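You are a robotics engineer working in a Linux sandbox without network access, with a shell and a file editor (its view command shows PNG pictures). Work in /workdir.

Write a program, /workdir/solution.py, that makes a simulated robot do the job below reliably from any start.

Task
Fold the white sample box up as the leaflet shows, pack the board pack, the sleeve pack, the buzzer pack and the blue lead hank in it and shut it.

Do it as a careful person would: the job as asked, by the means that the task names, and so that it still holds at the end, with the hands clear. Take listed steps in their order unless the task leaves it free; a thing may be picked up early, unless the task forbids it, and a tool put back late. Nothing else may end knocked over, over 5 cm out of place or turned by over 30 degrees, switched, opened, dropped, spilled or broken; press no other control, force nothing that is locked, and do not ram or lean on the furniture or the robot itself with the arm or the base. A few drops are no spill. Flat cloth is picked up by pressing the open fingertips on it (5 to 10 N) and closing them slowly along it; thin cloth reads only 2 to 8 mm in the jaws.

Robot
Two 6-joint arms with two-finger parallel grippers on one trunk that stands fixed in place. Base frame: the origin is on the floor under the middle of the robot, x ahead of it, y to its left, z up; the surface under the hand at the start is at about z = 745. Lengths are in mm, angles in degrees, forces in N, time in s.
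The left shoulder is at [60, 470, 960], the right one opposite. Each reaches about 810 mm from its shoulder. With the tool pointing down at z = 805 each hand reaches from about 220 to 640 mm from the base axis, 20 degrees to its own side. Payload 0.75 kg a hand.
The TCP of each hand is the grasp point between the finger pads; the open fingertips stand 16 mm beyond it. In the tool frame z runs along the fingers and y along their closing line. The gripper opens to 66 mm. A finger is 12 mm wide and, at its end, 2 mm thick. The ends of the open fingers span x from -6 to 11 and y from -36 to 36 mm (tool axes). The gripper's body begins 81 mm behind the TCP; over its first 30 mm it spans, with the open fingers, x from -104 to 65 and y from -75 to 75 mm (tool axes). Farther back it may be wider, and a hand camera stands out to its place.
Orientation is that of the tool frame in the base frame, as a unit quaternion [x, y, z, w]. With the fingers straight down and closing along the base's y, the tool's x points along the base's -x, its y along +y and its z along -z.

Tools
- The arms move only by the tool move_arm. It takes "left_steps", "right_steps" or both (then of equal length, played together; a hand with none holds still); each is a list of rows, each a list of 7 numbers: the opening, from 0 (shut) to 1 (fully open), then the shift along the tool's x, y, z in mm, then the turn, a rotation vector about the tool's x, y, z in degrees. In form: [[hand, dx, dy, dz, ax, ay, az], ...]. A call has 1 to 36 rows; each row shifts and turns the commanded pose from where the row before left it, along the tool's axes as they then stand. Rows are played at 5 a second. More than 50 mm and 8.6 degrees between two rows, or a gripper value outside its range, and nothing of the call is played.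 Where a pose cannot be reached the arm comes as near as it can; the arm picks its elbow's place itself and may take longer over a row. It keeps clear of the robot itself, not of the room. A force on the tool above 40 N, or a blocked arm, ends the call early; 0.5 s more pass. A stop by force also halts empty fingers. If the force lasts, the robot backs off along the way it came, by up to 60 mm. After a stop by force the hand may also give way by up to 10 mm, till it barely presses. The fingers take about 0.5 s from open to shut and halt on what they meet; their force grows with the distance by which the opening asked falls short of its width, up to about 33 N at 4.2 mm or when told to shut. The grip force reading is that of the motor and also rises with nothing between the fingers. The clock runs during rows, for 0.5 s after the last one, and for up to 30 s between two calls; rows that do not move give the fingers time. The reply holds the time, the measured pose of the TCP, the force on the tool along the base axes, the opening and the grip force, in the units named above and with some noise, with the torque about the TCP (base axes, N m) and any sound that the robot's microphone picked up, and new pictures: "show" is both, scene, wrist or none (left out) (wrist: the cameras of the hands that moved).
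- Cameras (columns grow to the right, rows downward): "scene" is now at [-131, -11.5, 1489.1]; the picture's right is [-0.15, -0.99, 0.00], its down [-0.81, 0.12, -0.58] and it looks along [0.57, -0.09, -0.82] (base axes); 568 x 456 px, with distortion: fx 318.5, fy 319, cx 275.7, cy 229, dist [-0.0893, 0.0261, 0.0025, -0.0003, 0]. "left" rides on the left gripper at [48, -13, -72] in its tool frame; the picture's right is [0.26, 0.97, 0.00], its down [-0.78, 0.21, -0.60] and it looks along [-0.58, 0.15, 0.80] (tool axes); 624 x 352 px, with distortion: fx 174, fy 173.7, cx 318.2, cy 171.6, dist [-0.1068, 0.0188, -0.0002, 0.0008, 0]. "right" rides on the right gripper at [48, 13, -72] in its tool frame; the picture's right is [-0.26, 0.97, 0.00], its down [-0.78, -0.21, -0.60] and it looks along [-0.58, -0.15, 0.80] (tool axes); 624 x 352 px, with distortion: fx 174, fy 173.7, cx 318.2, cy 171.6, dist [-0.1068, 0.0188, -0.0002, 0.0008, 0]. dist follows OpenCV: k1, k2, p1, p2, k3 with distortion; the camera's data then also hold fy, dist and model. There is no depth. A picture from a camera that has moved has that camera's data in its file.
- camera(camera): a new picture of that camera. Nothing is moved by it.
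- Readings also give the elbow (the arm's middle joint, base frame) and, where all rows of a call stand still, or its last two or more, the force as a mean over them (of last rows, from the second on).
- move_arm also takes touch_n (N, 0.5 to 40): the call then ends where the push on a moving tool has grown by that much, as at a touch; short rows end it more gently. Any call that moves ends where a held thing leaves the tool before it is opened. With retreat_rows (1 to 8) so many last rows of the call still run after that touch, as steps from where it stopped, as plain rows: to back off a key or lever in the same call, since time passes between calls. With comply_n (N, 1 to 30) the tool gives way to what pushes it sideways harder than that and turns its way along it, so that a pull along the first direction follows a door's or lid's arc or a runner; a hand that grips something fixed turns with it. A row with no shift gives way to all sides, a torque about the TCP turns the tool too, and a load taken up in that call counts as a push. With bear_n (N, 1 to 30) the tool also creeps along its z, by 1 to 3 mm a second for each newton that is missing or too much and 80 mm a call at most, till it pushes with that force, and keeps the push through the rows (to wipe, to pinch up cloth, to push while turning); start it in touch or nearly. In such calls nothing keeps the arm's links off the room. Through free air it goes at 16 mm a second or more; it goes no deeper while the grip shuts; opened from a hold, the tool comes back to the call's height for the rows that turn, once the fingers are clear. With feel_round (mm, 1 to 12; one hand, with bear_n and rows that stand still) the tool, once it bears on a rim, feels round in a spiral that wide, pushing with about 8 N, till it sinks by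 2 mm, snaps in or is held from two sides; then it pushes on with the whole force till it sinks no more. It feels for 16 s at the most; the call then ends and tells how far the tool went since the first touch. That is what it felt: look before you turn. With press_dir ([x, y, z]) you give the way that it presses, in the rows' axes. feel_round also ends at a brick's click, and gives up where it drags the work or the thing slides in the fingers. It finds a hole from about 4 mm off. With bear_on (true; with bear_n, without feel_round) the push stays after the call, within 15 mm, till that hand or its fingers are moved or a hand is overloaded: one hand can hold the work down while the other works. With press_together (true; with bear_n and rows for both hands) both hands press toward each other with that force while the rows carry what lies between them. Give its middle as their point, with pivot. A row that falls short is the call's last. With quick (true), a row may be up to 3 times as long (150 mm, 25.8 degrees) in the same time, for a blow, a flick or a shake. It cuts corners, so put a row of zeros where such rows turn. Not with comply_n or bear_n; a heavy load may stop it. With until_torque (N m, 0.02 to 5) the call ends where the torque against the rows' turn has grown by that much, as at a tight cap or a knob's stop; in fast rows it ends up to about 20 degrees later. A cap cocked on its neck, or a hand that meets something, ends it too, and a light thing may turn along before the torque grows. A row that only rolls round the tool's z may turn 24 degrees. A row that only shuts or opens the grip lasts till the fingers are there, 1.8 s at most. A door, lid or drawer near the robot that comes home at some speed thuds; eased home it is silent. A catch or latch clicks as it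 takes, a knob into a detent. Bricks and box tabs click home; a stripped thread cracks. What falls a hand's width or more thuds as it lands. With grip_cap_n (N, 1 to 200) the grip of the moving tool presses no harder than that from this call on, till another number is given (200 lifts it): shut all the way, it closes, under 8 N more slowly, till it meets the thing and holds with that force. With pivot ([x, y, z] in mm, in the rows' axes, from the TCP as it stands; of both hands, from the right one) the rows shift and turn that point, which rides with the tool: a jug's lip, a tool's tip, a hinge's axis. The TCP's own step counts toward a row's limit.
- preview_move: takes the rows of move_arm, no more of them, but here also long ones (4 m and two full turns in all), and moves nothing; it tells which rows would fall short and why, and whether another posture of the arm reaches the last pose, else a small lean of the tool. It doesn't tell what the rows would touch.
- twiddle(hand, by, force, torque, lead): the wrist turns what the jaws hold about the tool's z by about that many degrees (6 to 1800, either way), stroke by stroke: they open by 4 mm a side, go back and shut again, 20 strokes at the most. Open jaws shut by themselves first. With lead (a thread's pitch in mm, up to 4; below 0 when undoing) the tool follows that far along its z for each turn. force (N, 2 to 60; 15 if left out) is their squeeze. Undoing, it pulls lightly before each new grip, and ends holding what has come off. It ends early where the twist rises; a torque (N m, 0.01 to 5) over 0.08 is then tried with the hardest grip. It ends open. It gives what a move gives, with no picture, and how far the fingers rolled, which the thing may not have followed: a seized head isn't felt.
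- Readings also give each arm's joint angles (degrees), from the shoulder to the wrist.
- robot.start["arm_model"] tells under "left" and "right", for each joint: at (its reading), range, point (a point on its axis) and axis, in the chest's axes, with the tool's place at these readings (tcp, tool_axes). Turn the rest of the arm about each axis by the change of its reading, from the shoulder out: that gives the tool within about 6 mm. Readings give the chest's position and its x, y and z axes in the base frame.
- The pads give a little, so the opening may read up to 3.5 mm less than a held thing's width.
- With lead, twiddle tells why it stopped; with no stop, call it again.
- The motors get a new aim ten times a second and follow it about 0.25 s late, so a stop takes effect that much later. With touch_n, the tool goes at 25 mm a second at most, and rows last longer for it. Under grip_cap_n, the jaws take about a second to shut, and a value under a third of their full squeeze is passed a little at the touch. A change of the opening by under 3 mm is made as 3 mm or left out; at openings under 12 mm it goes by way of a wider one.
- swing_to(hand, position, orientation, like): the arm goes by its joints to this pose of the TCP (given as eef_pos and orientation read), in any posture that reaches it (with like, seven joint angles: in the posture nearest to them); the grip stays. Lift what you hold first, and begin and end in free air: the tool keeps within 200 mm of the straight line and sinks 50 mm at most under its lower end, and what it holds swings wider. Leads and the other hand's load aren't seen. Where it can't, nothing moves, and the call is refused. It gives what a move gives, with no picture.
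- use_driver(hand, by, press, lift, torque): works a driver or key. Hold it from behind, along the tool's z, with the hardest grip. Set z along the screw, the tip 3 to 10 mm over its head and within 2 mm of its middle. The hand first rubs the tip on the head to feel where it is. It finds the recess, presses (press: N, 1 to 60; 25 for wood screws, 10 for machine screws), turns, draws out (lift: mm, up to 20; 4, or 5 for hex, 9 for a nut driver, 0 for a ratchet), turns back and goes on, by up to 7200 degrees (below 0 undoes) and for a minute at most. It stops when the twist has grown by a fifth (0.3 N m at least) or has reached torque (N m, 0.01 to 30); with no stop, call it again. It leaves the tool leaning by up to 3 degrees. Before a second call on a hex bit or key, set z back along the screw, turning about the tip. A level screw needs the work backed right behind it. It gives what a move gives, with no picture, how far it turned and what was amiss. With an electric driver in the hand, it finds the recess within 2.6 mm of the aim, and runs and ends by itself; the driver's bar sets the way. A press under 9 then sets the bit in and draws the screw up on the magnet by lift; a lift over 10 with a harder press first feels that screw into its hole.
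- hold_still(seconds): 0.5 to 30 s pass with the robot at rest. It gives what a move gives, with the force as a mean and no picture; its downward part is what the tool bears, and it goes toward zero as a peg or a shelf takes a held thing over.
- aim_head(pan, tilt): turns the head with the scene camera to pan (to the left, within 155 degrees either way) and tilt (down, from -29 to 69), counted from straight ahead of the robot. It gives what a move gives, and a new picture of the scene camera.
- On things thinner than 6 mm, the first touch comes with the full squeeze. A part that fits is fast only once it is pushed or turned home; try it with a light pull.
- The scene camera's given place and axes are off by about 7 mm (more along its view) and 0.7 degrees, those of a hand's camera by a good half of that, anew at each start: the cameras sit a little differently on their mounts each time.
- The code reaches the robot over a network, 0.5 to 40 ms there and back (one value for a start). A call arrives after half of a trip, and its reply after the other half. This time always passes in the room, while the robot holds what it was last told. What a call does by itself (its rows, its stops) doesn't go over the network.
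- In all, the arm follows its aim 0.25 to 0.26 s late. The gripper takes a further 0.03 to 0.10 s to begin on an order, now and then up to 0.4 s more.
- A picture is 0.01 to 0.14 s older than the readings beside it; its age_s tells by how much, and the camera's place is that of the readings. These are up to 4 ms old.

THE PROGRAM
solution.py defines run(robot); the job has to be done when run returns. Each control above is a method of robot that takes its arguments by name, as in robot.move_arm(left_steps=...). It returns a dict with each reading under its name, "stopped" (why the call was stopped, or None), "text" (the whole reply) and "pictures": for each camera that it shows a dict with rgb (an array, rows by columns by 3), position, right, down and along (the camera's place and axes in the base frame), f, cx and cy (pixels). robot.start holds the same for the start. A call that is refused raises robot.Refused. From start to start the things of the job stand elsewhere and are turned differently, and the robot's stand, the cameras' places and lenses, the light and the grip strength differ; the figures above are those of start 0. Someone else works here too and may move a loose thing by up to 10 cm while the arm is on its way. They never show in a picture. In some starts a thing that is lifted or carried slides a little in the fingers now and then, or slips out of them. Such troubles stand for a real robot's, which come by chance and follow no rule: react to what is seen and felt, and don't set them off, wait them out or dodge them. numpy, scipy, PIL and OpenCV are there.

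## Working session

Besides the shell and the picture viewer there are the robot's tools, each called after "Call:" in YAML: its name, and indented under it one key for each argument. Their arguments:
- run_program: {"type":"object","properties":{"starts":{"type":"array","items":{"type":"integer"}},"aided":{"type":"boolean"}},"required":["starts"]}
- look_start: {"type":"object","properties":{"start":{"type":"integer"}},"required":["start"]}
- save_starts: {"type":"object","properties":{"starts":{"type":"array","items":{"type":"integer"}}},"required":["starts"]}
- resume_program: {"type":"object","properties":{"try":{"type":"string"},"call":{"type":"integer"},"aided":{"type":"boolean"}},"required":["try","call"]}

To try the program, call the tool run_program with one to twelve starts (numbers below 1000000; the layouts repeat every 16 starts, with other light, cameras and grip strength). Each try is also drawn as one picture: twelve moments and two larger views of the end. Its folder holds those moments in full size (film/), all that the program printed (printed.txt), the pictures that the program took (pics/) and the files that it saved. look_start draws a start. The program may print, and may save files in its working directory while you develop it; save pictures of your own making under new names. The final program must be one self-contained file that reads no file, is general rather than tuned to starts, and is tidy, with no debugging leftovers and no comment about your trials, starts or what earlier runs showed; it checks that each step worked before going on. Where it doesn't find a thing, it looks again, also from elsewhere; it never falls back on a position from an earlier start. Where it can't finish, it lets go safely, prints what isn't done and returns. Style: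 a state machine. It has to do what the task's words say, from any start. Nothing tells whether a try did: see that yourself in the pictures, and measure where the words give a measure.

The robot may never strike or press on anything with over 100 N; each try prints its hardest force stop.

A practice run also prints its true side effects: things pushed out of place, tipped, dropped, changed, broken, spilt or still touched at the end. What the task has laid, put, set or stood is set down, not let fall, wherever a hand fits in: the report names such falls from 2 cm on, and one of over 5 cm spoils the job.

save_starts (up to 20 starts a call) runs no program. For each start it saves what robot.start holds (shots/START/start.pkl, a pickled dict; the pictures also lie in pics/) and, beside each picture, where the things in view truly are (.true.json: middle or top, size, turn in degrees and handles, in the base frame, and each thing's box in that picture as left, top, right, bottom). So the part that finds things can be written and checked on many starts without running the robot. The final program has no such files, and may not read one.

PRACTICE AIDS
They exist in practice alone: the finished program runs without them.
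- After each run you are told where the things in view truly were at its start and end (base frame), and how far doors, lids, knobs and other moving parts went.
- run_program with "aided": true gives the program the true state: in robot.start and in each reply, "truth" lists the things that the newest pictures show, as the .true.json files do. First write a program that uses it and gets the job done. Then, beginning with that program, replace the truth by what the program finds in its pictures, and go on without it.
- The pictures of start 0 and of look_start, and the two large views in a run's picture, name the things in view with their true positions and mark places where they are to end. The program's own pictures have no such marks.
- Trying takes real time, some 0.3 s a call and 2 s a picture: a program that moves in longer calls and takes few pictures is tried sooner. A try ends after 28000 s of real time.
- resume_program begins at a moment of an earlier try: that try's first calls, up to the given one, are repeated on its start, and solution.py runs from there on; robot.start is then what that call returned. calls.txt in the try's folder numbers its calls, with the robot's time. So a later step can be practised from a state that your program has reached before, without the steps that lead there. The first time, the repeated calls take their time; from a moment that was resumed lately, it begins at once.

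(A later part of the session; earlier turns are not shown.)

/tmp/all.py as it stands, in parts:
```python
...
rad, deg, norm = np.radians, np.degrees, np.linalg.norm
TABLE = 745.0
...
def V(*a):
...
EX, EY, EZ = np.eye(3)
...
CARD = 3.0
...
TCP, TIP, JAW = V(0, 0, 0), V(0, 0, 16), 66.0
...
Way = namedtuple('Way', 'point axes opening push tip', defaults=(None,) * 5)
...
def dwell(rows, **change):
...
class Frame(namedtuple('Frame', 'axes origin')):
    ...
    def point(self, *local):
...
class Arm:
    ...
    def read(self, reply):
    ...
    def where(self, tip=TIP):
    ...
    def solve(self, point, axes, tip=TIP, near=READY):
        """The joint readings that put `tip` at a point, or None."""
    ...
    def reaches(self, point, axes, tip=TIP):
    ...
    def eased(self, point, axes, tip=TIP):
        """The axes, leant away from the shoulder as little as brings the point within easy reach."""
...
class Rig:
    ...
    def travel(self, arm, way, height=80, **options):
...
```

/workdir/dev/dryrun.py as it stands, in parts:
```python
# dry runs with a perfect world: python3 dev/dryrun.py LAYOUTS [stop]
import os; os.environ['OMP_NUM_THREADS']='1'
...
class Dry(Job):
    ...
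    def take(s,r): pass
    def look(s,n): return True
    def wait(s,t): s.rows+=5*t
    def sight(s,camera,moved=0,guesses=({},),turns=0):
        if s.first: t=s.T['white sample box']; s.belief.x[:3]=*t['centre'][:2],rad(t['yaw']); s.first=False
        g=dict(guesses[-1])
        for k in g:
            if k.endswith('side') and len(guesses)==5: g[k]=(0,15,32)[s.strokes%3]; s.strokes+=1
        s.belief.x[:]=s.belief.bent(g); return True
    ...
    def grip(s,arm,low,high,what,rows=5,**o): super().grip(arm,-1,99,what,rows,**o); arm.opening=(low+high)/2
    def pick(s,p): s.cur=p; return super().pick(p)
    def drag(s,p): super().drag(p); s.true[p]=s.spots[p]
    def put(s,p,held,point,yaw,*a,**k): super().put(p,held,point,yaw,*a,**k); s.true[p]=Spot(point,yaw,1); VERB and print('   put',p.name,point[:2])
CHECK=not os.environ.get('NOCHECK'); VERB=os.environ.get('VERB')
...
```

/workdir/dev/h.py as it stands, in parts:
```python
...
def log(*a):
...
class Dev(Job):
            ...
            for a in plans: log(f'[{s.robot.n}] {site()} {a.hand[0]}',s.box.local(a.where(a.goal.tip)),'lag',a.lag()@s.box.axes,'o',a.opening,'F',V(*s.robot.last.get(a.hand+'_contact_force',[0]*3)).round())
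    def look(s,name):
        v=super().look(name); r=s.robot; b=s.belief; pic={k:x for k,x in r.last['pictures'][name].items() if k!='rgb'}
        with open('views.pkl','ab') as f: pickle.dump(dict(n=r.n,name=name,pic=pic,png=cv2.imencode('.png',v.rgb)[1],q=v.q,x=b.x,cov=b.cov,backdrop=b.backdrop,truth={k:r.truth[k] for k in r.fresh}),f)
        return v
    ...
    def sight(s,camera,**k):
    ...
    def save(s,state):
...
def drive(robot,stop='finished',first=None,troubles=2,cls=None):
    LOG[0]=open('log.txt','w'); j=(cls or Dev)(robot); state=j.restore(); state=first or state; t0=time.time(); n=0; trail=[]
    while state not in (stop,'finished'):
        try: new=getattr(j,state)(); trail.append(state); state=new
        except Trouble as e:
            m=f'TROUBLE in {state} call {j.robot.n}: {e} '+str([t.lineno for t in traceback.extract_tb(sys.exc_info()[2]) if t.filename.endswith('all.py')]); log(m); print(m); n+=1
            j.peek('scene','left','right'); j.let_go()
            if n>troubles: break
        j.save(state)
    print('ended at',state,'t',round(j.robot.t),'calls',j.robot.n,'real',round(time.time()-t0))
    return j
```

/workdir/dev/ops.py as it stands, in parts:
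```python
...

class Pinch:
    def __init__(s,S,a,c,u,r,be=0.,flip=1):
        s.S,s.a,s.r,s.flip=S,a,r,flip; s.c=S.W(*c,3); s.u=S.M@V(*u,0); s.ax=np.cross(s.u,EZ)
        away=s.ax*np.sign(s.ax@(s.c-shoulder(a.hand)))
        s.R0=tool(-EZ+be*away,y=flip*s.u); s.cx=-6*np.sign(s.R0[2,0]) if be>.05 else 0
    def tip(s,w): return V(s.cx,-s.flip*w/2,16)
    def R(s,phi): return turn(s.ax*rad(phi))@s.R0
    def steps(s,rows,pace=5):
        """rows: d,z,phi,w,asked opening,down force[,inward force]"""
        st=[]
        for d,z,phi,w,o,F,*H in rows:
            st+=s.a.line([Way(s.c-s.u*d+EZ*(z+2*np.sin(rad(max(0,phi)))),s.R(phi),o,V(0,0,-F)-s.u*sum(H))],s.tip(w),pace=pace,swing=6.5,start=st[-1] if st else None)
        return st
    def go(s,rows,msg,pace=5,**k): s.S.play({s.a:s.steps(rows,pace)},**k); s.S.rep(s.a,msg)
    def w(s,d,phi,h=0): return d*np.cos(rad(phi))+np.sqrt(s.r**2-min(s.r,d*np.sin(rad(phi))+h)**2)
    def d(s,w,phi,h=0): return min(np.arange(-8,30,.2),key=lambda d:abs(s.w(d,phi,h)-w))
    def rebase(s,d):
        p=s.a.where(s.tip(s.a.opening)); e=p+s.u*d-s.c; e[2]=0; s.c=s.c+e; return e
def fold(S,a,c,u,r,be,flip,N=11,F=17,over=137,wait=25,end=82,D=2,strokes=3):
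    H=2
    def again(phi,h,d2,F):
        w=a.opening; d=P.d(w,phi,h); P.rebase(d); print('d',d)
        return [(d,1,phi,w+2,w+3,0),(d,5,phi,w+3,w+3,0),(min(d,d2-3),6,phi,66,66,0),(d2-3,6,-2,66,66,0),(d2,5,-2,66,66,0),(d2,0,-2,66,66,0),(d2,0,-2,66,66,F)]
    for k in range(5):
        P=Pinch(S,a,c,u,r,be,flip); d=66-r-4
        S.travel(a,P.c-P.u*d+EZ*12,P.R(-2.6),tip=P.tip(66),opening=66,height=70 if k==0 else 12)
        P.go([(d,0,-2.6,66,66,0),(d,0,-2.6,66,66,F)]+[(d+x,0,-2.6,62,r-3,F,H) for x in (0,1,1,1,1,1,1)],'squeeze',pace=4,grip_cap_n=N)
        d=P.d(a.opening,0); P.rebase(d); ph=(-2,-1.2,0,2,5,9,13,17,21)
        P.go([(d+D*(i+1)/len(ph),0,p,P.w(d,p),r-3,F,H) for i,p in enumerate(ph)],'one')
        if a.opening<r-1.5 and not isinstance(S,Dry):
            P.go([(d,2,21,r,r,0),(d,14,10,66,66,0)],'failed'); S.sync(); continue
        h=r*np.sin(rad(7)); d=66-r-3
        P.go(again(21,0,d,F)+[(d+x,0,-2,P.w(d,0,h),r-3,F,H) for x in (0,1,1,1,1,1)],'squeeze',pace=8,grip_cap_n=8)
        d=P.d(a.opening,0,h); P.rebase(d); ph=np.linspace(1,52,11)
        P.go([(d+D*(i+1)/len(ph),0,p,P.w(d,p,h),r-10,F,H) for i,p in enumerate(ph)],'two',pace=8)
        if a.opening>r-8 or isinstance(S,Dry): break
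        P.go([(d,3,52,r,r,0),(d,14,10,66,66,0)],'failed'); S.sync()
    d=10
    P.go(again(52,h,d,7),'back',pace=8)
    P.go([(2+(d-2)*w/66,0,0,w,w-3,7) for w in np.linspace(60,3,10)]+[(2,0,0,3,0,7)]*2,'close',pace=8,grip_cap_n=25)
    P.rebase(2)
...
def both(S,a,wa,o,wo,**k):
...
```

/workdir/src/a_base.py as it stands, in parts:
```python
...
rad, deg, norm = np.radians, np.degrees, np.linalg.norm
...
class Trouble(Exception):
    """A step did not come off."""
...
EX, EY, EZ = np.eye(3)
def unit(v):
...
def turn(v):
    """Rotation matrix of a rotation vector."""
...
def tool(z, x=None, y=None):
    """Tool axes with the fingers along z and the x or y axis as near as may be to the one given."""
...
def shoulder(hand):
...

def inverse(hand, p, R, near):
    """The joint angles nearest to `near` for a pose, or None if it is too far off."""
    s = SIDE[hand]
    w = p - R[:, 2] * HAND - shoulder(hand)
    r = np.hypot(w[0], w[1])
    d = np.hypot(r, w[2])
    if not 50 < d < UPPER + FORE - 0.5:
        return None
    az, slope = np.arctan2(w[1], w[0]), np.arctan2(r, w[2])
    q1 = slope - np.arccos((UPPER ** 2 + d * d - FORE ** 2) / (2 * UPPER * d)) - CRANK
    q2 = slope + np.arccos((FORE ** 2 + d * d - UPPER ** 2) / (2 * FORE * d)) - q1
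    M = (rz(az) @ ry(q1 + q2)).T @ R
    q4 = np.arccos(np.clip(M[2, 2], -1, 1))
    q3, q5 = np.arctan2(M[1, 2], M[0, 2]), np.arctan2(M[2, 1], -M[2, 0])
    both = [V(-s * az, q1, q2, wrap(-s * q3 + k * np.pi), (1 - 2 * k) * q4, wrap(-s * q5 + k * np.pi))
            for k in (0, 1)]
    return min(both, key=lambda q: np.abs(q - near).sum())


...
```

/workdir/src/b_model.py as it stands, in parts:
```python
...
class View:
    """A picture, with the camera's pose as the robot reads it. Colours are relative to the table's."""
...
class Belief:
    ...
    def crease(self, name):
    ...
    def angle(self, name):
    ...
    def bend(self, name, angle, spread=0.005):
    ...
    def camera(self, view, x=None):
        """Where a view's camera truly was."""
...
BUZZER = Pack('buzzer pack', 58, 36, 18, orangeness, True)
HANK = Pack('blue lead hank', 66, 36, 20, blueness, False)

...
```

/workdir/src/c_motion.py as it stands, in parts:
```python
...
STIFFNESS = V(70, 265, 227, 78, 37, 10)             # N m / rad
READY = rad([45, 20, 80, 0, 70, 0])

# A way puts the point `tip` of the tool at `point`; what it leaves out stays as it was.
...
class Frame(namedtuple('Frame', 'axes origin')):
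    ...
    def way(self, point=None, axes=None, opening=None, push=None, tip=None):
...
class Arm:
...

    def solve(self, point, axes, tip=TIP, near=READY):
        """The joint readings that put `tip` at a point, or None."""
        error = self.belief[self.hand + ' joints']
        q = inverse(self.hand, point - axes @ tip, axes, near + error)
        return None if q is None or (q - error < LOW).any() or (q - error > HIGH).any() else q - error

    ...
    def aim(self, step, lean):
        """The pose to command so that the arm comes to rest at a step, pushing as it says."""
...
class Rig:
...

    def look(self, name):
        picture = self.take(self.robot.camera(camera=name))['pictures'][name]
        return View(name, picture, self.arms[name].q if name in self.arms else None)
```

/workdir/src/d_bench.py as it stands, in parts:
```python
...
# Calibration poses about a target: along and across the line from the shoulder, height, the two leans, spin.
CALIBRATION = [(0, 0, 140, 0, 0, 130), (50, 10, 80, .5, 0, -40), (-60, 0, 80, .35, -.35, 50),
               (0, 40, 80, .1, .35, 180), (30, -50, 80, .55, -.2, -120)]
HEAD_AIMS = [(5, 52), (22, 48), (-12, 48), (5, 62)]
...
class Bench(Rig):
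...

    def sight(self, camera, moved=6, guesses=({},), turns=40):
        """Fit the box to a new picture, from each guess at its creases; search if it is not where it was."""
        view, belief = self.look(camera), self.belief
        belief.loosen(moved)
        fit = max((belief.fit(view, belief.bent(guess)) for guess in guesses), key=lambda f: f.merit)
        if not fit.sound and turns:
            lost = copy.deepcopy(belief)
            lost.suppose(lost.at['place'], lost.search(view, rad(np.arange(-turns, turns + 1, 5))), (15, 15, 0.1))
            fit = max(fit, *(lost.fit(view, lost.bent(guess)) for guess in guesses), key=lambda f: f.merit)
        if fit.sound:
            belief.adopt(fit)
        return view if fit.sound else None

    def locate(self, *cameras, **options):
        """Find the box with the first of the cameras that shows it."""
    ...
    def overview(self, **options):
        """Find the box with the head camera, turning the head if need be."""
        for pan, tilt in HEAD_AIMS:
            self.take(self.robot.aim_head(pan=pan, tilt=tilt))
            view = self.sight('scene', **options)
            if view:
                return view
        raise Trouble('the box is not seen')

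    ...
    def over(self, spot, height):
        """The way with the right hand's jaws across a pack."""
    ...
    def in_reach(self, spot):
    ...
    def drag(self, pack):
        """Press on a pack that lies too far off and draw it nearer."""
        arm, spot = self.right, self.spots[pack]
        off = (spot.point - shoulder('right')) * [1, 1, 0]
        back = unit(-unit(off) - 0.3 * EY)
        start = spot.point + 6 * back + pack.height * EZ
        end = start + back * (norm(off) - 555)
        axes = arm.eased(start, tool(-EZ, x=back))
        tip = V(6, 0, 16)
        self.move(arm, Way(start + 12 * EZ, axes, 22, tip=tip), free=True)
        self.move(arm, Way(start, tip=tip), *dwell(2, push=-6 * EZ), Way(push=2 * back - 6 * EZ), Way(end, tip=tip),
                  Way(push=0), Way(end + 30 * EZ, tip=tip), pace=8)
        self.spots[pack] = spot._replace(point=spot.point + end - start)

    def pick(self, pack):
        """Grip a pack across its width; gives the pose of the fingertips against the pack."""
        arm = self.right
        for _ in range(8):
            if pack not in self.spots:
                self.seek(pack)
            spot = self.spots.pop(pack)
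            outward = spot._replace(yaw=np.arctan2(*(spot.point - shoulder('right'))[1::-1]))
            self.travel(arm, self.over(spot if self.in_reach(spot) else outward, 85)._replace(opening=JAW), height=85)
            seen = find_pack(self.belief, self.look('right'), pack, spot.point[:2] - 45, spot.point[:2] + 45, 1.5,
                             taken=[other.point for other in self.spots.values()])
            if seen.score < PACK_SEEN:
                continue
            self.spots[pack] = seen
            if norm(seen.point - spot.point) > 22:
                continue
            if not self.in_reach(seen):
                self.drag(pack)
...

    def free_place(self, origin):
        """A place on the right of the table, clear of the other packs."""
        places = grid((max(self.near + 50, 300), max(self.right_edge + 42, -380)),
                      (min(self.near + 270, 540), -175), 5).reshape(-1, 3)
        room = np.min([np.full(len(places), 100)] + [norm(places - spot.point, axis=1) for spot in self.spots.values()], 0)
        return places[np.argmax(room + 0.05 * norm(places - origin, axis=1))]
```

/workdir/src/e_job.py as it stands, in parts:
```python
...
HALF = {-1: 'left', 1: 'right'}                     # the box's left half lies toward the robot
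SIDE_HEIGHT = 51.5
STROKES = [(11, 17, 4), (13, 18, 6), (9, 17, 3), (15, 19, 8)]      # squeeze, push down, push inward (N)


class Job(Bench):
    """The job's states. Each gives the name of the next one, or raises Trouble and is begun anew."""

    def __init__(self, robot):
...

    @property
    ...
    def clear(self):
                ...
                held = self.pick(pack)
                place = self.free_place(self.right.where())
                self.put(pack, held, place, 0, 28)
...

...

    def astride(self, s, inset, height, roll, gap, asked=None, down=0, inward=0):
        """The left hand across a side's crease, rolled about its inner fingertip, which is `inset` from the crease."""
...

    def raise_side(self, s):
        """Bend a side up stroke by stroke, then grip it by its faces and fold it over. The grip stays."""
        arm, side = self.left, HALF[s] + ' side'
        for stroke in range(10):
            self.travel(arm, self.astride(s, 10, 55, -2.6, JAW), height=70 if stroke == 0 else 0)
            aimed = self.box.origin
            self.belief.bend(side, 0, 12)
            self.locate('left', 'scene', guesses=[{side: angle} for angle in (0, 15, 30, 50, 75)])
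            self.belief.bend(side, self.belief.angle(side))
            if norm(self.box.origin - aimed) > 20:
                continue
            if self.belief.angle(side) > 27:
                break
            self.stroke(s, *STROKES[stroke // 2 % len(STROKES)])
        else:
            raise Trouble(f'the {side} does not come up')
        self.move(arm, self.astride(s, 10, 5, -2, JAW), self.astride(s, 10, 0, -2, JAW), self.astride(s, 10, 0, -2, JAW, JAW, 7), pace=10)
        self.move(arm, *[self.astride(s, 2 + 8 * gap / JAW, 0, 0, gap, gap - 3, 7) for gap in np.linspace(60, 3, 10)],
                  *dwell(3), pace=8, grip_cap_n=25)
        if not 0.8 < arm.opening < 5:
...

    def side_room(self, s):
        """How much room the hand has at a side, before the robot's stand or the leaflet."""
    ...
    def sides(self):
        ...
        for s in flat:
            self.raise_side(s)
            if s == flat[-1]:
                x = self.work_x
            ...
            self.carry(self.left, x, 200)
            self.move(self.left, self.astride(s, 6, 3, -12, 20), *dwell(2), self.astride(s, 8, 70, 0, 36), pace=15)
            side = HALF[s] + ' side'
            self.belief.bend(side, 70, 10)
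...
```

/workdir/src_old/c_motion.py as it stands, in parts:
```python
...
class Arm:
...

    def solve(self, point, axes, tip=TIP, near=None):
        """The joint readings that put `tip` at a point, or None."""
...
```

```bash
cd /workdir && python3 - <<'E'
s=open('src/d_bench.py').read()
s=s.replace('''        axes = arm.eased(start, tool(-EZ, x=back))
        tip = V(6, 0, 16)
''','''        tip = V(6, 0, 16)
        axes = arm.eased(start, tool(-EZ - 0.4 * back, x=back), tip)
''')
s=s.replace('''            outward = spot._replace(yaw=np.arctan2(*(spot.point - shoulder('right'))[1::-1]))
            self.travel(arm, self.over(spot if self.in_reach(spot) else outward, 85)._replace(opening=JAW), height=85)
''','''            above, out = self.over(spot, 85), unit((spot.point - shoulder('right')) * [1, 1, 0])
            axes = above.axes if self.in_reach(spot) else arm.eased(above.point, tool(0.4 * out - EZ, x=-out))
            self.travel(arm, Way(above.point, axes, JAW), height=85)
''')
s=s.replace('''    def free_place(self, origin):''','''    def free_place(self):''')
s=s.replace('''        room = np.min([np.full(len(places), 100)] + [norm(places - spot.point, axis=1) for spot in self.spots.values()], 0)
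        return places[np.argmax(room + 0.05 * norm(places - origin, axis=1))]''','''        room = np.min([np.full(len(places), 95)] + [norm(places - s.point, axis=1) for s in self.spots.values()], 0)
        return places[np.argmax(room - 0.05 * norm(places - (350, -300, TABLE), axis=1))]''')
open('src/d_bench.py','w').write(s)
s=open('src/e_job.py').read()
s=s.replace("self.free_place(self.right.where())","self.free_place()")
open('src/e_job.py','w').write(s)
s=open('dev/dryrun.py').read()
s=s.replace("VERB and print('   put',p.name,point[:2])","VERB and print('   put',p.name,point[:2],min(norm(point-o.point) for q,o in s.true.items() if q!=p).round())")
s=s.replace("    def look(s,n): return True","    def look(s,n):\n        if VERB=='2' and n!='scene': print('   ',n,deg(s.arms[n].q).round())\n        return True")
open('dev/dryrun.py','w').write(s)
E
VERB=1 python3 dev/dryrun.py all square | grep -v "rail-floor': 12" | tr '\n' ' ' | sed 's/layout/\nlayout/g; s/  */ /g; s/ pack//g; s/blue lead //g; s/put //g'; echo;  NOCHECK=1 VERB=2 python3 dev/dryrun.py 0,3,5,13 clear
```

```text
layout 0 calibrate_arm:805 {'l wrist sing': 4} calibrate_arm:805 {'l wrist sing': 8} buzzer [ 370. -335.] 96.0 sleeve [ 420. -250.] 97.0 drag:872 {'r mount-leaflet': 10} drag:873 {'r mount-leaflet': 6} board [ 460. -370.] 97.0 TROUBLE sides the left arm does not reach [395. 148. 749.] [1061, 1039, 1020, 722, 657] time 128.0 
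layout 1 calibrate_arm:805 {'l wrist sing': 1} calibrate_arm:805 {'l wrist sing': 9} sleeve [ 350. -282.] 148.0 hank [ 445. -282.] 95.0 board [ 305. -197.] 96.0 buzzer [ 400. -197.] 95.0 time 220.9 
layout 2 calibrate_arm:805 {'l wrist sing': 2} calibrate_arm:805 {'l wrist sing': 7} hank [ 477. -274.] 98.0 sleeve [ 482. -179.] 95.0 board [ 332. -274.] 82.0 time 206.3 
layout 3 calibrate_arm:805 {'l wrist sing': 1} calibrate_arm:805 {'l wrist sing': 3} hank [ 384. -301.] 123.0 board [ 464. -241.] 95.0 TROUBLE sides the left arm does not reach [491. 210. 749.] [1061, 1048, 722, 657] time 178.3 
layout 4 calibrate_arm:805 {'l wrist sing': 1} calibrate_arm:805 {'l wrist sing': 9} board [ 350. -301.] 129.0 buzzer [ 415. -231.] 96.0 sleeve [ 445. -326.] 98.0 time 198.2 
layout 5 calibrate_arm:805 {'l wrist sing': 1} calibrate_arm:805 {'l wrist sing': 4} calibrate_arm:805 {'r wrist sing': 1} calibrate_arm:805 {'r wrist sing': 3} buzzer [ 410. -275.] 96.0 time 166.0 
layout 6 calibrate_arm:805 {'l wrist sing': 1} calibrate_arm:805 {'l wrist sing': 4} sleeve [ 349. -282.] 120.0 buzzer [ 444. -282.] 95.0 hank [ 514. -217.] 96.0 time 207.1 
layout 7 buzzer [ 395. -225.] 95.0 TROUBLE sides the left arm does not reach [391. 134. 749.] [1061, 1039, 1020, 722, 657] time 89.7 
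layout 8 calibrate_arm:805 {'l wrist sing': 3} calibrate_arm:805 {'l wrist sing': 7} buzzer [ 350. -300.] 123.0 board [ 445. -300.] 95.0 time 183.0 
layout 9 calibrate_arm:805 {'l wrist sing': 4} calibrate_arm:805 {'l wrist sing': 7} hank [ 350. -300.] 99.0 time 165.0 
layout 10 calibrate_arm:805 {'l wrist sing': 2} calibrate_arm:805 {'l wrist sing': 7} sleeve [ 349. -294.] 246.0 hank [ 444. -294.] 95.0 board [ 349. -199.] 95.0 buzzer [ 444. -199.] 95.0 time 231.0 
layout 11 calibrate_arm:805 {'l wrist sing': 3} calibrate_arm:805 {'l wrist sing': 8} board [ 370. -316.] 97.0 hank [ 390. -221.] 97.0 buzzer [ 460. -286.] 95.0 time 203.1 
layout 12 calibrate_arm:805 {'l wrist sing': 2} calibrate_arm:805 {'l wrist sing': 9} sleeve [ 300. -334.] 96.0 hank [ 300. -209.] 98.0 time 187.4 
layout 13 calibrate_arm:805 {'l wrist sing': 3} calibrate_arm:805 {'l wrist sing': 7} hank [ 388. -278.] 88.0 sleeve [ 538. -278.] 93.0 buzzer [ 538. -178.] 93.0 TROUBLE sides the left arm does not reach [495. 210. 749.] [1061, 1048, 722, 657] time 206.8 
layout 14 calibrate_arm:805 {'l wrist sing': 0} calibrate_arm:805 {'l wrist sing': 9} board [ 350. -310.] 97.0 buzzer [ 445. -320.] 96.0 sides:1067 {'l rail-platform': -8} TROUBLE sides the left arm does not reach [421. 210. 749.] [1061, 1048, 722, 657] time 171.2 
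layout 15 calibrate_arm:805 {'l wrist sing': 4} calibrate_arm:805 {'l wrist sing': 7} sleeve [ 395. -275.] 96.0 buzzer [ 310. -230.] 96.0 hank [ 405. -370.] 96.0 time 196.6 
layout 0
    left [ 48.  18.  97.   0.  65. -50.]
    left [ 47.  19. 114.   2.  20. 134.]
    left [  35.    9.  131. -137.  -33.    1.]
    left [ 53.  22. 107. -26.  50.  20.]
    left [ 50.  17. 120.  33.  16.  34.]
    right [ 61.  51.  40.   0.  90. -50.]
    right [ 60.  43.  70.   1.  40. 135.]
    right [  52.   30.   95.   31.   43. -160.]
    right [ 64.  48.  59. -21.  70.   9.]
    right [62. 39. 80. 17. 33. 51.]
   time 62.7
layout 3
    left [ 32.  35.  69.   0.  76. -50.]
    left [ 30.  33.  90.   1.  31. 135.]
    left [  21.   20.  115. -134.  -32.    1.]
    left [ 35.  36.  81. -23.  60.  14.]
    left [33. 29. 97. 22. 26. 46.]
    right [ 51.  54.  38.   0.  57. -50.]
    right [ 50.  65.  34.   1.  39. 136.]
    right [  44.   52.   53.   24.   60. -147.]
    right [ 54.  65.  30. -25.  62.  13.]
    right [52. 65. 32. 13. 49. 57.]
   time 62.3
layout 5
    left [ 53.  25.  85.   0.  70. -50.]
    left [ 52.  25. 103.   1.  25. 134.]
    left [  41.   14.  124. -135.  -32.    1.]
    left [ 57.  28.  95. -24.  54.  17.]
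    left [ 55.  23. 110.  27.  20.  40.]
    right [ 57.  35.  68.   0.  76. -50.]
    right [ 56.  33.  89.   1.  31. 135.]
    right [  46.   20.  115. -134.  -32.    1.]
    right [ 61.  37.  81. -23.  60.  14.]
    right [59. 30. 97. 21. 26. 46.]
   time 63.1
layout 13
    left [ 28.  29.  79.   0.  72. -50.]
    left [ 27.  28.  98.   1.  27. 135.]
    left [  17.   17.  119. -137.  -33.    3.]
    left [ 32.  32.  90. -24.  57.  16.]
    left [ 30.  25. 105.  24.  22.  43.]
    right [ 51.  56.  34.   0.  63. -50.]
    right [ 50.  65.  32.   1.  44. 136.]
    right [  44.   50.   56.   24.   59. -148.]
    right [ 55.  62.  36. -26.  59.  15.]
    right [52. 62. 38. 13. 46. 56.]
   time 61.9
```

```bash
cd /workdir && python3 - <<'E'
s=open('src/a_base.py').read()
s=s.replace('''def inverse(hand, p, R, near):
    """The joint angles nearest to `near` for a pose, or None if it is too far off."""''','''def inverse(hand, p, R, near=None):
    """The joint angles for a pose (nearest to `near`, else with the wrist bent down), or None if it is too far off."""''')
s=s.replace("    return min(both, key=","    return both[0] if near is None else min(both, key=")
open('src/a_base.py','w').write(s)
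s=open('src/c_motion.py').read()
s=s.replace("READY = rad([45, 20, 80, 0, 70, 0])\n","").replace("near=READY","near=None").replace("axes, near + error)","axes, near)")
open('src/c_motion.py','w').write(s)
s=open('src/d_bench.py').read()
s=s.replace("(-60, 0, 80, .35, -.35, 50)","(-50, 0, 80, .25, -.35, 85)").replace("(30, -50, 80, .55, -.2, -120)","(40, -50, 80, .45, -.25, -120)")
open('src/d_bench.py','w').write(s)
E
cat > dev/t15.py <<'E'
from dryrun import *
j=Dry(0)
for box,s in [((323,157,-15),1),((328,86,12),1),((311,161,-6),1),((400,238,-30),1),((377,215,32),1),((449,90,-29),-1),((463,254,30),-1),((486,340,13),-1),((496,202,-4),-1),((410,200,0),1),((339,200,0),1),((392,200,0),-1)]:
    j.belief.x[:3]=box[0],box[1],rad(box[2]); print(box,s)
    for be,fl in ((.15,1),(.15,-1),(-.15,1),(-.15,-1)):
        o=[]
        for roll in (0,18,36,52):
            A=turn(-s*rad(roll)*EY)@tool((0,-be,-1),y=fl*EX); w=j.box.way((s*78,10,3),A,tip=V(6,-s*fl*28,16))
            o.append(deg(inverse('left',w.point-w.axes@w.tip,w.axes))[3:].round().astype(int).tolist())
        print('   ',be,fl,o)
E
python3 dev/t15.py
```

```text
(323, 157, -15) 1
    0.15 1 [[10, 50, -72], [-2, 24, -62], [-101, 11, 38], [-140, 33, 79]]
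    0.15 -1 [[10, 49, 106], [-1, 23, 116], [-109, 10, -136], [-144, 34, -99]]
    -0.15 1 [[-8, 62, -55], [-27, 41, -35], [-66, 32, 8], [-99, 42, 47]]
    -0.15 -1 [[-8, 61, 124], [-27, 40, 145], [-67, 31, -171], [-101, 41, -131]]
(328, 86, 12) 1
    0.15 1 [[7, 47, -41], [-21, 33, -14], [-62, 33, 27], [-86, 46, 51]]
    0.15 -1 [[7, 45, 138], [-21, 31, 166], [-64, 32, -151], [-88, 45, -126]]
    -0.15 1 [[-5, 71, -30], [-23, 59, -12], [-46, 57, 12], [-63, 62, 32]]
    -0.15 -1 [[-5, 69, 149], [-24, 57, 168], [-47, 55, -167], [-64, 62, -147]]
(311, 161, -6) 1
    0.15 1 [[10, 45, -65], [-10, 22, -45], [-95, 17, 41], [-125, 38, 74]]
    0.15 -1 [[11, 44, 114], [-10, 21, 133], [-101, 17, -134], [-129, 38, -103]]
    -0.15 1 [[-8, 60, -47], [-28, 43, -25], [-62, 38, 14], [-89, 47, 46]]
    -0.15 -1 [[-8, 59, 132], [-28, 42, 155], [-64, 37, -165], [-91, 46, -132]]
(400, 238, -30) 1
    0.15 1 [[10, 59, -96], [17, 31, -106], [92, 9, 177], [161, 30, 106]]
    0.15 -1 [[10, 59, 83], [18, 31, 72], [91, 10, -3], [158, 30, -72]]
    -0.15 1 [[-10, 60, -79], [-20, 33, -65], [-84, 14, 1], [-147, 30, 67]]
    -0.15 -1 [[-10, 60, 100], [-20, 32, 113], [-86, 13, -179], [-150, 30, -112]]
(377, 215, 32) 1
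    0.15 1 [[8, 37, -41], [-28, 26, -4], [-72, 33, 42], [-89, 48, 63]]
    0.15 -1 [[8, 36, 138], [-30, 24, 177], [-75, 32, -135], [-91, 48, -115]]
    -0.15 1 [[-5, 59, -27], [-26, 51, -4], [-49, 53, 23], [-65, 61, 42]]
    -0.15 -1 [[-5, 58, 152], [-26, 50, 176], [-50, 52, -156], [-65, 61, -136]]
(449, 90, -29) -1AttributeError: 'NoneType' object has no attribute 'degrees'

The above exception was the direct cause of the following exception:

Traceback (most recent call last):
  File "/workdir/dev/t15.py", line 9, in <module>
    o.append(deg(inverse('left',w.point-w.axes@w.tip,w.axes))[3:].round().astype(int).tolist())
             ~~~^^^^^^^^^^^^^^^^^^^^^^^^^^^^^^^^^^^^^^^^^^^^^
TypeError: loop of ufunc does not support argument 0 of type NoneType which has no callable degrees method
```

```bash
cd /workdir && python3 - <<'E'
s=open('src/e_job.py').read()
i=s.index("    def astride("); j=s.index("    def side_room")
s=s[:i]+'''    def raise_side(self, s):
        """Bend a side up stroke by stroke, then grip it by its faces and fold it over. The grip stays."""
        side, height = HALF[s] + ' side', 70
        for stroke in range(10):
            pinch, aimed = Pinch(self, s), self.box.origin
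            self.travel(self.left, pinch.way(10, 55, 0, JAW), height=height)
            self.belief.bend(side, 0, 12)
            self.locate('left', 'scene', guesses=[{side: angle} for angle in (0, 15, 30, 50, 75)])
            self.belief.bend(side, self.belief.angle(side))
            if norm(self.box.origin - aimed) > 20:
                continue
            if self.belief.angle(side) > 27:
                pinch.fold_over()
                return pinch
            pinch.stroke(rad(max(0, self.belief.angle(side))), *STROKES[stroke // 2 % len(STROKES)])
            height = 0
        raise Trouble(f'the {side} does not come up')

'''+s[j:]
s=s.replace("            self.raise_side(s)\n","            pinch = self.raise_side(s)\n")
s=s.replace("            self.move(self.left, self.astride(s, 6, 3, -12, 20), *dwell(2), self.astride(s, 8, 70, 0, 36), pace=15)\n",
"            self.move(self.left, pinch.way(24, 3, 0, 52), *dwell(3), pinch.way(24, 75, 0, 52), pace=15)\n")
s=s.replace('''SIDE_HEIGHT = 51.5
''','')
s=s.replace('''class Job(Bench):''','''class Pinch:
    """The left hand astride the crease of side `s`, one fingertip on the floor and the other outside."""

    LENGTH = 51.5

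    def __init__(self, bench, s):
        self.bench, self.arm, self.s = bench, bench.left, s
        self.lean = max((0.15, -0.15, 0.3, -0.3, 0.45, -0.45), key=self.free_roll)
        self.most = self.free_roll(self.lean)
        if self.most < 20:
            raise Trouble(f'the left arm does not reach the {HALF[s]} side')

    def free_roll(self, lean):
        """How far the hand can roll if it leans so along the crease."""
        self.lean = lean
        for roll in range(0, 56, 4):
            point, axes, _, _, tip = self.way(14, 0, roll, 56)
            if not self.arm.reaches(point, axes, tip) or self.arm.solve(point, axes, tip)[4] < rad(20):
                return roll - 4
        return 52

    def tip(self, gap):
        return V(6 * np.sign(self.lean), -self.s * gap / 2, 16)

    def way(self, inset, height, roll, gap, asked=None, down=0, inward=0):
        """The hand rolled about its inner fingertip, which is `inset` from the crease."""
        axes = turn(-self.s * rad(roll) * EY) @ tool((0, -self.lean, -1), y=EX)
        point = self.s * (86.5 - inset), 10, CARD + height + 2 * np.sin(rad(max(0, roll)))
        return self.bench.box.way(point, axes, gap if asked is None else asked, (-self.s * inward, 0, -down),
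                                  self.tip(gap))

    def follow(self, inset):
        """The box has gone with the inner fingertip."""
        belief = self.bench.belief
        shift = self.arm.where(self.tip(self.arm.opening)) - self.way(inset, 0, 0, 0).point
        belief.x[belief.at['place'][:2]] += shift[:2]

    def stroke(self, angle, squeeze, down, inward):
        """Pinch the side between its edge and the floor, and roll the hand to bend it up."""
        move, arm, way = self.bench.move, self.arm, self.way
        reach, rise = self.LENGTH * np.cos(angle), self.LENGTH * np.sin(angle)
        inset, asked = JAW - reach - 4, reach - 8
        move(arm, way(inset, 12, -2.6, JAW), Way(), free=True)
        move(arm, way(inset, 0, -2.6, JAW), way(inset, 0, -2.6, JAW, JAW, down),
             *[way(inset + 1, 0, -2.6, 62, asked, down, inward)] * 7, pace=4, grip_cap_n=squeeze)
        inset = arm.opening - reach
        self.follow(inset)
        rolls = np.r_[-2, -1.2, 0, 2, np.linspace(5, self.most, 11)]
        across = np.minimum(self.LENGTH, inset * np.sin(rad(rolls)) + rise)
        gaps = inset * np.cos(rad(rolls)) + np.sqrt(self.LENGTH ** 2 - across ** 2)
        move(arm, *[way(inset + min(3, k / 4), 0, roll, gap, asked, down, inward)
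                    for k, (roll, gap) in enumerate(zip(rolls, gaps))], pace=8, swing=6.5)
        wide = min(JAW, arm.opening + 4)
        move(arm, way(inset, 1, self.most, wide), way(inset, 5, self.most, wide), way(6, 8, self.most - 7, JAW),
             way(6, 14, 10, JAW), pace=8, swing=6.5)

    def fold_over(self):
        """Shut the jaws on the side, which stands it up, and twist it inward and back."""
        move, arm, way = self.bench.move, self.arm, self.way
        move(arm, way(10, 12, -2, JAW), Way(), free=True)
        move(arm, way(10, 0, -2, JAW), way(10, 0, -2, JAW, JAW, 7), pace=4)
        move(arm, *[way(2 + 8 * gap / JAW, 0, 0, gap, gap - 3, 7) for gap in np.linspace(60, 3, 10)], *dwell(3),
             pace=8, grip_cap_n=25)
        if not 0.8 < arm.opening < 5:
            raise Trouble(f'the left hand missed the {HALF[self.s]} side')
        self.follow(2)
        move(arm, way(2, 0, min(47, self.most), 3, 0, 7))
        self.bench.wait(4)
        move(arm, way(2, 0, 0, 3, 0, 4), way(2, 3, 0, 3, 0), grip_cap_n=200)


class Job(Bench):''')
open('src/e_job.py','w').write(s)
s=open('dev/dryrun.py').read()
s=s.replace("    def pick(s,p)","    def raise_side(s,k): p=super().raise_side(k); VERB and print('   side',k,p.lean,p.most); return p\n    def pick(s,p)")
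s=s.replace("VERB and print('   put'","VERB=='3' and print('   put'")
open('dev/dryrun.py','w').write(s)
E
VERB=1 python3 dev/dryrun.py all square | grep -v "rail-floor': 1" | tr '\n' ' ' | sed 's/layout/\nlayout/g; s/  */ /g; s/ pack//g; s/blue lead //g; s/put //g'
```

```text
layout 0 drag:871 {'r mount-leaflet': 10} drag:872 {'r mount-leaflet': 6} side 1 -0.15 52 side -1 0.15 52 time 204.3 
layout 1 side 1 0.15 52 side -1 0.15 52 time 219.5 
layout 2 side -1 0.15 52 side 1 -0.15 52 time 204.3 
layout 3 side -1 0.15 52 side 1 -0.15 52 time 188.3 
layout 4 side 1 0.15 52 side -1 0.15 52 time 197.2 
layout 5 side 1 0.15 52 side -1 0.15 52 time 164.8 
layout 6 side -1 0.15 52 side 1 -0.15 52 time 205.3 
layout 7 TROUBLE sides the left arm does not reach [382. 139. 749.] [1089, 1074, 1005, 721, 656] time 109.6 
layout 8 side -1 0.15 52 side 1 -0.15 52 time 181.0 
layout 9 side 1 0.15 52 side -1 0.15 52 time 164.0 
layout 10 side -1 0.15 52 side 1 -0.15 52 time 228.8 
layout 11 side 1 -0.15 52 side -1 0.15 52 time 201.9 
layout 12 side -1 0.15 52 side 1 -0.15 52 time 185.6 
layout 13 side -1 0.15 52 side 1 -0.15 52 time 216.8 
layout 14 side -1 0.15 52 side 1 -0.15 52 time 181.8 
layout 15 side -1 0.15 52 side 1 -0.15 52 time 195.0 
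```

```bash
cd /workdir && sed -n 1005p /tmp/all.py; sed -i 's/self.way(14, 0, roll, 56)/self.way(22, 0, roll, 50)/' src/e_job.py; VERB=1 python3 dev/dryrun.py 7,3,13 square | grep -v "rail-floor': 1" | tr '\n' ' ' | sed 's/layout/\nlayout/g; s/  */ /g'
```

```text
        move(arm, way(2, 0, min(47, self.most), 3, 0, 7))

layout 7 side -1 0.45 40 side 1 -0.15 52 time 164.6 
layout 3 fold_over:1005 {'l rail-table': 10, 'l rail-floor': 9} side -1 0.3 52 side 1 -0.15 52 time 188.5 
layout 13 side -1 0.15 52 side 1 -0.15 52 time 216.8 
```

```bash
cd /workdir && sed -i 's/self.way(22, 0, roll, 50)/self.way(5, 0, roll, 3)/; s/key=self.free_roll)/key=lambda lean: min(40, self.free_roll(lean)))/' src/e_job.py; VERB=1 NOCHECK=1 python3 dev/dryrun.py all square | tr '\n' ' ' | sed 's/layout/\nlayout/g; s/  */ /g'
```

```text
layout 0 side 1 -0.15 52 side -1 0.15 52 time 204.3 
layout 1 side 1 0.15 52 side -1 0.15 52 time 219.5 
layout 2 side -1 0.15 52 side 1 -0.15 52 time 204.3 
layout 3 side -1 0.15 44 side 1 -0.15 52 time 187.5 
layout 4 side 1 -0.15 52 side -1 0.15 52 time 197.0 
layout 5 side 1 0.15 52 side -1 0.15 52 time 164.8 
layout 6 side -1 0.15 52 side 1 -0.15 52 time 205.3 
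layout 7 side -1 0.15 36 side 1 -0.15 52 time 163.6 
layout 8 side -1 0.15 48 side 1 -0.15 52 time 180.6 
layout 9 side 1 0.15 52 side -1 0.15 52 time 164.0 
layout 10 side -1 0.15 52 side 1 -0.15 52 time 228.8 
layout 11 side 1 -0.15 52 side -1 0.15 52 time 201.9 
layout 12 side -1 0.15 52 side 1 -0.15 52 time 185.6 
layout 13 side -1 0.15 52 side 1 -0.15 52 time 216.8 
layout 14 side -1 0.15 52 side 1 -0.15 52 time 181.8 
layout 15 side -1 0.15 48 side 1 -0.15 52 time 194.6 
```

Call:
run_program:
  starts: [2,0]
  aided: true

```text
start 2: the program crashed; ended at 4 s after 3 calls; force stops 0; side effects: none; picture: runs/043_start2/film.png
truly, at the start (base frame, mm): white sample box middle [463.0, 227.0, 746.0], turned 8.0 degrees; board pack middle [607.0, -44.0, 755.0], turned -72.0 degrees; white sample box inside top [463.0, 229.0, 748.0], turned 8.0 degrees; sleeve pack middle [318.0, -6.0, 754.0], turned -167.0 degrees; buzzer pack middle [394.0, -221.0, 754.0], turned 146.0 degrees; blue lead hank middle [426.0, -139.0, 755.0], turned -144.0 degrees; white sample box left front ear middle [366.0, 107.0, 746.0], turned to -0.0 degrees (shut 90.0, open 0.0); white sample box left side middle [352.0, 211.0, 746.0], turned to 0.0 degrees (shut 90.0, open 0.0); white sample box front wall middle [477.0, 123.0, 746.0], turned to -0.0 degrees (shut 90.0, open 0.0); white sample box left back ear middle [338.0, 315.0, 746.0], turned to 0.0 degrees (shut 90.0, open 0.0); white sample box wall top middle [481.0, 94.0, 746.0], turned to -0.0 degrees (shut 90.0, open 0.0); white sample box inner wall middle [485.0, 66.0, 746.0], turned to -0.0 degrees (shut 90.0, open 0.0); white sample box back wall middle [448.0, 331.0, 746.0], turned to -0.0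 degrees (shut 90.0, open 0.0); white sample box right front ear middle [588.0, 138.0, 746.0], turned to -0.0 degrees (shut 90.0, open 0.0); white sample box left lid wing middle [334.0, 418.0, 746.0], turned to 0.0 degrees (shut 90.0, open 0.0); white sample box right side middle [574.0, 242.0, 746.0], turned to 0.0 degrees (shut 90.0, open 0.0)
truly, at the end (base frame, mm): white sample box middle [463.0, 227.0, 746.0], turned 8.0 degrees; board pack middle [607.0, -44.0, 755.0], turned -72.0 degrees; white sample box inside top [463.0, 229.0, 748.0], turned 8.0 degrees; sleeve pack middle [318.0, -6.0, 754.0], turned -167.0 degrees; buzzer pack middle [394.0, -221.0, 754.0], turned 146.0 degrees; blue lead hank middle [426.0, -139.0, 755.0], turned -144.0 degrees; white sample box left lid wing middle [334.0, 418.0, 746.0], turned to 0.0 degrees (shut 90.0, open 0.0); white sample box left back ear middle [338.0, 315.0, 746.0], turned to 0.0 degrees (shut 90.0, open 0.0); white sample box lid middle [435.0, 429.0, 746.0], turned to 0.0 degrees (shut 90.0, open 0.0); white sample box lid flap middle [422.0, 523.0, 746.0], turned to 0.0 degrees (shut 90.0, open 0.0); white sample box back wall middle [448.0, 331.0, 746.0], turned to -0.0 degrees (shut 90.0, open 0.0); white sample box left side middle [352.0, 211.0, 746.0], turned to 0.0 degrees (shut 90.0, open 0.0); white sample box right lid wing middle [535.0, 446.0, 746.0], turned to 0.0 degrees (shut 90.0, open 0.0); white sample box right back ear middle [559.0, 346.0, 746.0], turned to 0.0 degrees (shut 90.0, open 0.0); white sample box left front ear middle [366.0, 107.0, 746.0], turned to -0.0 degrees (shut 90.0, open 0.0); white sample box right side middle [574.0, 242.0, 746.0], turned to 0.0 degrees (shut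 90.0, open 0.0)
truly, parts that move: white sample box left front ear turns from 90 (shut) to 0 (open) degrees: -0 at the start, -0 to -0 on the way, -0 at the end; white sample box left side turns from 90 (shut) to 0 (open) degrees: 0 at the start, 0 to 0 on the way, 0 at the end; white sample box front wall turns from 90 (shut) to 0 (open) degrees: -0 at the start, -0 to -0 on the way, -0 at the end; white sample box left back ear turns from 90 (shut) to 0 (open) degrees: 0 at the start, 0 to 0 on the way, 0 at the end; white sample box wall top turns from 90 (shut) to 0 (open) degrees: -0 at the start, -0 to -0 on the way, -0 at the end; white sample box inner wall turns from 90 (shut) to 0 (open) degrees: -0 at the start, -0 to -0 on the way, -0 at the end; white sample box back wall turns from 90 (shut) to 0 (open) degrees: -0 at the start, -0 to -0 on the way, -0 at the end; white sample box right front ear turns from 90 (shut) to 0 (open) degrees: -0 at the start, -0 to -0 on the way, -0 at the end
Traceback (most recent call last):
  File "solution.py", line 3, in run
    def run(robot): drive(robot,stop='square')
                    ~~~~~^^^^^^^^^^^^^^^^^^^^^
  File "/workdir/dev/h.py", line 126, in drive
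    try: new=getattr(j,state)(); trail.append(state); state=new
             ~~~~~~~~~~~~~~~~^^
  File "/tmp/all.py", line 1024, in survey
    view = self.overview(turns=180)
  File "/tmp/all.py", line 792, in overview
    view = self.sight('scene', **options)
  File "/workdir/dev/h.py", line 88, in sight
    v=super().sight(camera,**k); s.report(f'SEE {camera} {FITS[-1] if v else ("FAIL",TRIED[-4:])}'); return v
  File "/tmp/all.py", line 769, in sight
    view, belief = self.look(camera), self.belief
                   ~~~~~~~~~^^^^^^^^
  File "/workdir/dev/h.py", line 80, in look
    v=super().look(name); r=s.robot; b=s.belief; pic={k:x for k,x in r.last['pictures'][name].items() if k!='rgb'}
  File "/tmp/all.py", line 735, in look
    picture = self.take(self.robot.camera(camera=name))['pictures'][name]
              ~~~~~~~~~^^^^^^^^^^^^^^^^^^^^^^^^^^^^^^^^
  File "/tmp/all.py", line 698, in take
    arm.read(reply)
    ~~~~~~~~^^^^^^^
  File "/tmp/all.py", line 577, in read
    self.q = read_joints(reply, self.hand)
             ~~~~~~~~~~~^^^^^^^^^^^^^^^^^^
  File "/tmp/all.py", line 113, in read_joints
    q = rad(np.delete(np.array(reply[hand + '_joint angles'], float), 2))
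                               ~~~~~^^^^^^^^^^^^^^^^^^^^^^^^
KeyError: 'left_joint angles'

start 0: the program crashed; ended at 4 s after 3 calls; force stops 0; side effects: none; picture: runs/043_start0/film.png
truly, at the start (base frame, mm): white sample box middle [323.0, 157.0, 746.0], turned -15.0 degrees; board pack middle [537.0, -38.0, 755.0], turned 11.0 degrees; white sample box inside top [324.0, 158.0, 748.0], turned -15.0 degrees; sleeve pack middle [432.0, -53.0, 754.0], turned 56.0 degrees; buzzer pack middle [495.0, -153.0, 754.0], turned -14.0 degrees; blue lead hank middle [323.0, -251.0, 755.0], turned 108.0 degrees; white sample box right side middle [431.0, 127.0, 746.0], turned to 0.0 degrees (shut 90.0, open 0.0); white sample box right back ear middle [459.0, 228.0, 746.0], turned to 0.0 degrees (shut 90.0, open 0.0); white sample box right front ear middle [403.0, 26.0, 746.0], turned to -0.0 degrees (shut 90.0, open 0.0); white sample box back wall middle [351.0, 258.0, 746.0], turned to -0.0 degrees (shut 90.0, open 0.0); white sample box front wall middle [295.0, 56.0, 746.0], turned to -0.0 degrees (shut 90.0, open 0.0); white sample box wall top middle [288.0, 28.0, 746.0], turned to -0.0 degrees (shut 90.0, open 0.0); white sample box left side middle [215.0, 187.0, 746.0], turned to -0.0 degrees (shut 90.0, open 0.0); white sample box inner wall middle [280.0, 1.0, 746.0], turned to -0.0 degrees (shut 90.0, open 0.0); white sample box right lid wing middle [476.0, 330.0, 746.0], turned to 0.0 degrees (shut 90.0, open 0.0); white sample box left back ear middle [243.0, 287.0, 746.0], turned to 0.0 degrees (shut 90.0, open 0.0)
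truly, at the end (base frame, mm): white sample box middle [323.0, 157.0, 746.0], turned -15.0 degrees; board pack middle [537.0, -38.0, 755.0], turned 11.0 degrees; white sample box inside top [324.0, 158.0, 748.0], turned -15.0 degrees; sleeve pack middle [432.0, -53.0, 754.0], turned 56.0 degrees; buzzer pack middle [495.0, -153.0, 754.0], turned -14.0 degrees; blue lead hank middle [323.0, -251.0, 755.0], turned 108.0 degrees; white sample box left lid wing middle [280.0, 384.0, 746.0], turned to 0.0 degrees (shut 90.0, open 0.0); white sample box lid flap middle [403.0, 445.0, 746.0], turned to 0.0 degrees (shut 90.0, open 0.0); white sample box lid middle [377.0, 354.0, 746.0], turned to 0.0 degrees (shut 90.0, open 0.0); white sample box left back ear middle [243.0, 287.0, 746.0], turned to 0.0 degrees (shut 90.0, open 0.0); white sample box back wall middle [351.0, 258.0, 746.0], turned to -0.0 degrees (shut 90.0, open 0.0); white sample box right lid wing middle [476.0, 330.0, 746.0], turned to 0.0 degrees (shut 90.0, open 0.0); white sample box left side middle [215.0, 187.0, 746.0], turned to -0.0 degrees (shut 90.0, open 0.0); white sample box right back ear middle [459.0, 228.0, 746.0], turned to 0.0 degrees (shut 90.0, open 0.0); white sample box right side middle [431.0, 127.0, 746.0], turned to 0.0 degrees (shut 90.0, open 0.0); white sample box front wall middle [295.0, 56.0, 746.0], turned to -0.0 degrees (shut 90.0, open 0.0)
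truly, parts that move: white sample box right side turns from 90 (shut) to 0 (open) degrees: 0 at the start, 0 to 0 on the way, 0 at the end; white sample box right back ear turns from 90 (shut) to 0 (open) degrees: 0 at the start, 0 to 0 on the way, 0 at the end; white sample box right front ear turns from 90 (shut) to 0 (open) degrees: -0 at the start, -0 to -0 on the way, -0 at the end; white sample box back wall turns from 90 (shut) to 0 (open) degrees: -0 at the start, -0 to -0 on the way, -0 at the end; white sample box front wall turns from 90 (shut) to 0 (open) degrees: -0 at the start, -0 to -0 on the way, -0 at the end; white sample box wall top turns from 90 (shut) to 0 (open) degrees: -0 at the start, -0 to -0 on the way, -0 at the end; white sample box left side turns from 90 (shut) to 0 (open) degrees: -0 at the start, -0 to -0 on the way, -0 at the end; white sample box inner wall turns from 90 (shut) to 0 (open) degrees: -0 at the start, -0 to -0 on the way, -0 at the end
Traceback (most recent call last):
  File "solution.py", line 3, in run
    def run(robot): drive(robot,stop='square')
                    ~~~~~^^^^^^^^^^^^^^^^^^^^^
  File "/workdir/dev/h.py", line 126, in drive
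    try: new=getattr(j,state)(); trail.append(state); state=new
             ~~~~~~~~~~~~~~~~^^
  File "/tmp/all.py", line 1024, in survey
    view = self.overview(turns=180)
  File "/tmp/all.py", line 792, in overview
    view = self.sight('scene', **options)
  File "/workdir/dev/h.py", line 88, in sight
    v=super().sight(camera,**k); s.report(f'SEE {camera} {FITS[-1] if v else ("FAIL",TRIED[-4:])}'); return v
  File "/tmp/all.py", line 769, in sight
    view, belief = self.look(camera), self.belief
                   ~~~~~~~~~^^^^^^^^
  File "/workdir/dev/h.py", line 80, in look
    v=super().look(name); r=s.robot; b=s.belief; pic={k:x for k,x in r.last['pictures'][name].items() if k!='rgb'}
  File "/tmp/all.py", line 735, in look
    picture = self.take(self.robot.camera(camera=name))['pictures'][name]
              ~~~~~~~~~^^^^^^^^^^^^^^^^^^^^^^^^^^^^^^^^
  File "/tmp/all.py", line 698, in take
    arm.read(reply)
    ~~~~~~~~^^^^^^^
  File "/tmp/all.py", line 577, in read
    self.q = read_joints(reply, self.hand)
             ~~~~~~~~~~~^^^^^^^^^^^^^^^^^^
  File "/tmp/all.py", line 113, in read_joints
    q = rad(np.delete(np.array(reply[hand + '_joint angles'], float), 2))
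                               ~~~~~^^^^^^^^^^^^^^^^^^^^^^^^
KeyError: 'left_joint angles'
```

```bash
cd /workdir && python3 - <<'E'
s=open('src/c_motion.py').read()
s=s.replace('''    def look(self, name):
        picture = self.take(self.robot.camera(camera=name))['pictures'][name]
        return View(name, picture, self.arms[name].q if name in self.arms else None)''','''    def look(self, name, aim=None):
        """A new picture; with `aim`, the head is first turned to that pan and tilt."""
        reply = self.robot.camera(camera=name) if aim is None else self.robot.aim_head(pan=aim[0], tilt=aim[1])
        return View(name, reply['pictures'][name], self.arms[name].q if name in self.arms else None)''')
open('src/c_motion.py','w').write(s)
s=open('src/d_bench.py').read()
s=s.replace("guesses=({},), turns=40):","guesses=({},), turns=40, aim=None):").replace("self.look(camera), self.belief","self.look(camera, aim), self.belief")
s=s.replace('''        for pan, tilt in HEAD_AIMS:
            self.take(self.robot.aim_head(pan=pan, tilt=tilt))
            view = self.sight('scene', **options)''','''        for aim in HEAD_AIMS:
            view = self.sight('scene', aim=aim, **options)''')
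open('src/d_bench.py','w').write(s)
s=open('dev/h.py').read()
s=s.replace("def look(s,name):\n        v=super().look(name)","def look(s,name,aim=None):\n        v=super().look(name,aim)")
s=s.replace("        j.save(state)","        except Exception: log(traceback.format_exc()); print(traceback.format_exc(-2)); break\n        j.save(state)")
open('dev/h.py','w').write(s)
s=open('dev/dryrun.py').read()
s=s.replace("guesses=({},),turns=0)","guesses=({},),turns=0,aim=None)")
open('dev/dryrun.py','w').write(s)
E
```

```text
(no output)
```

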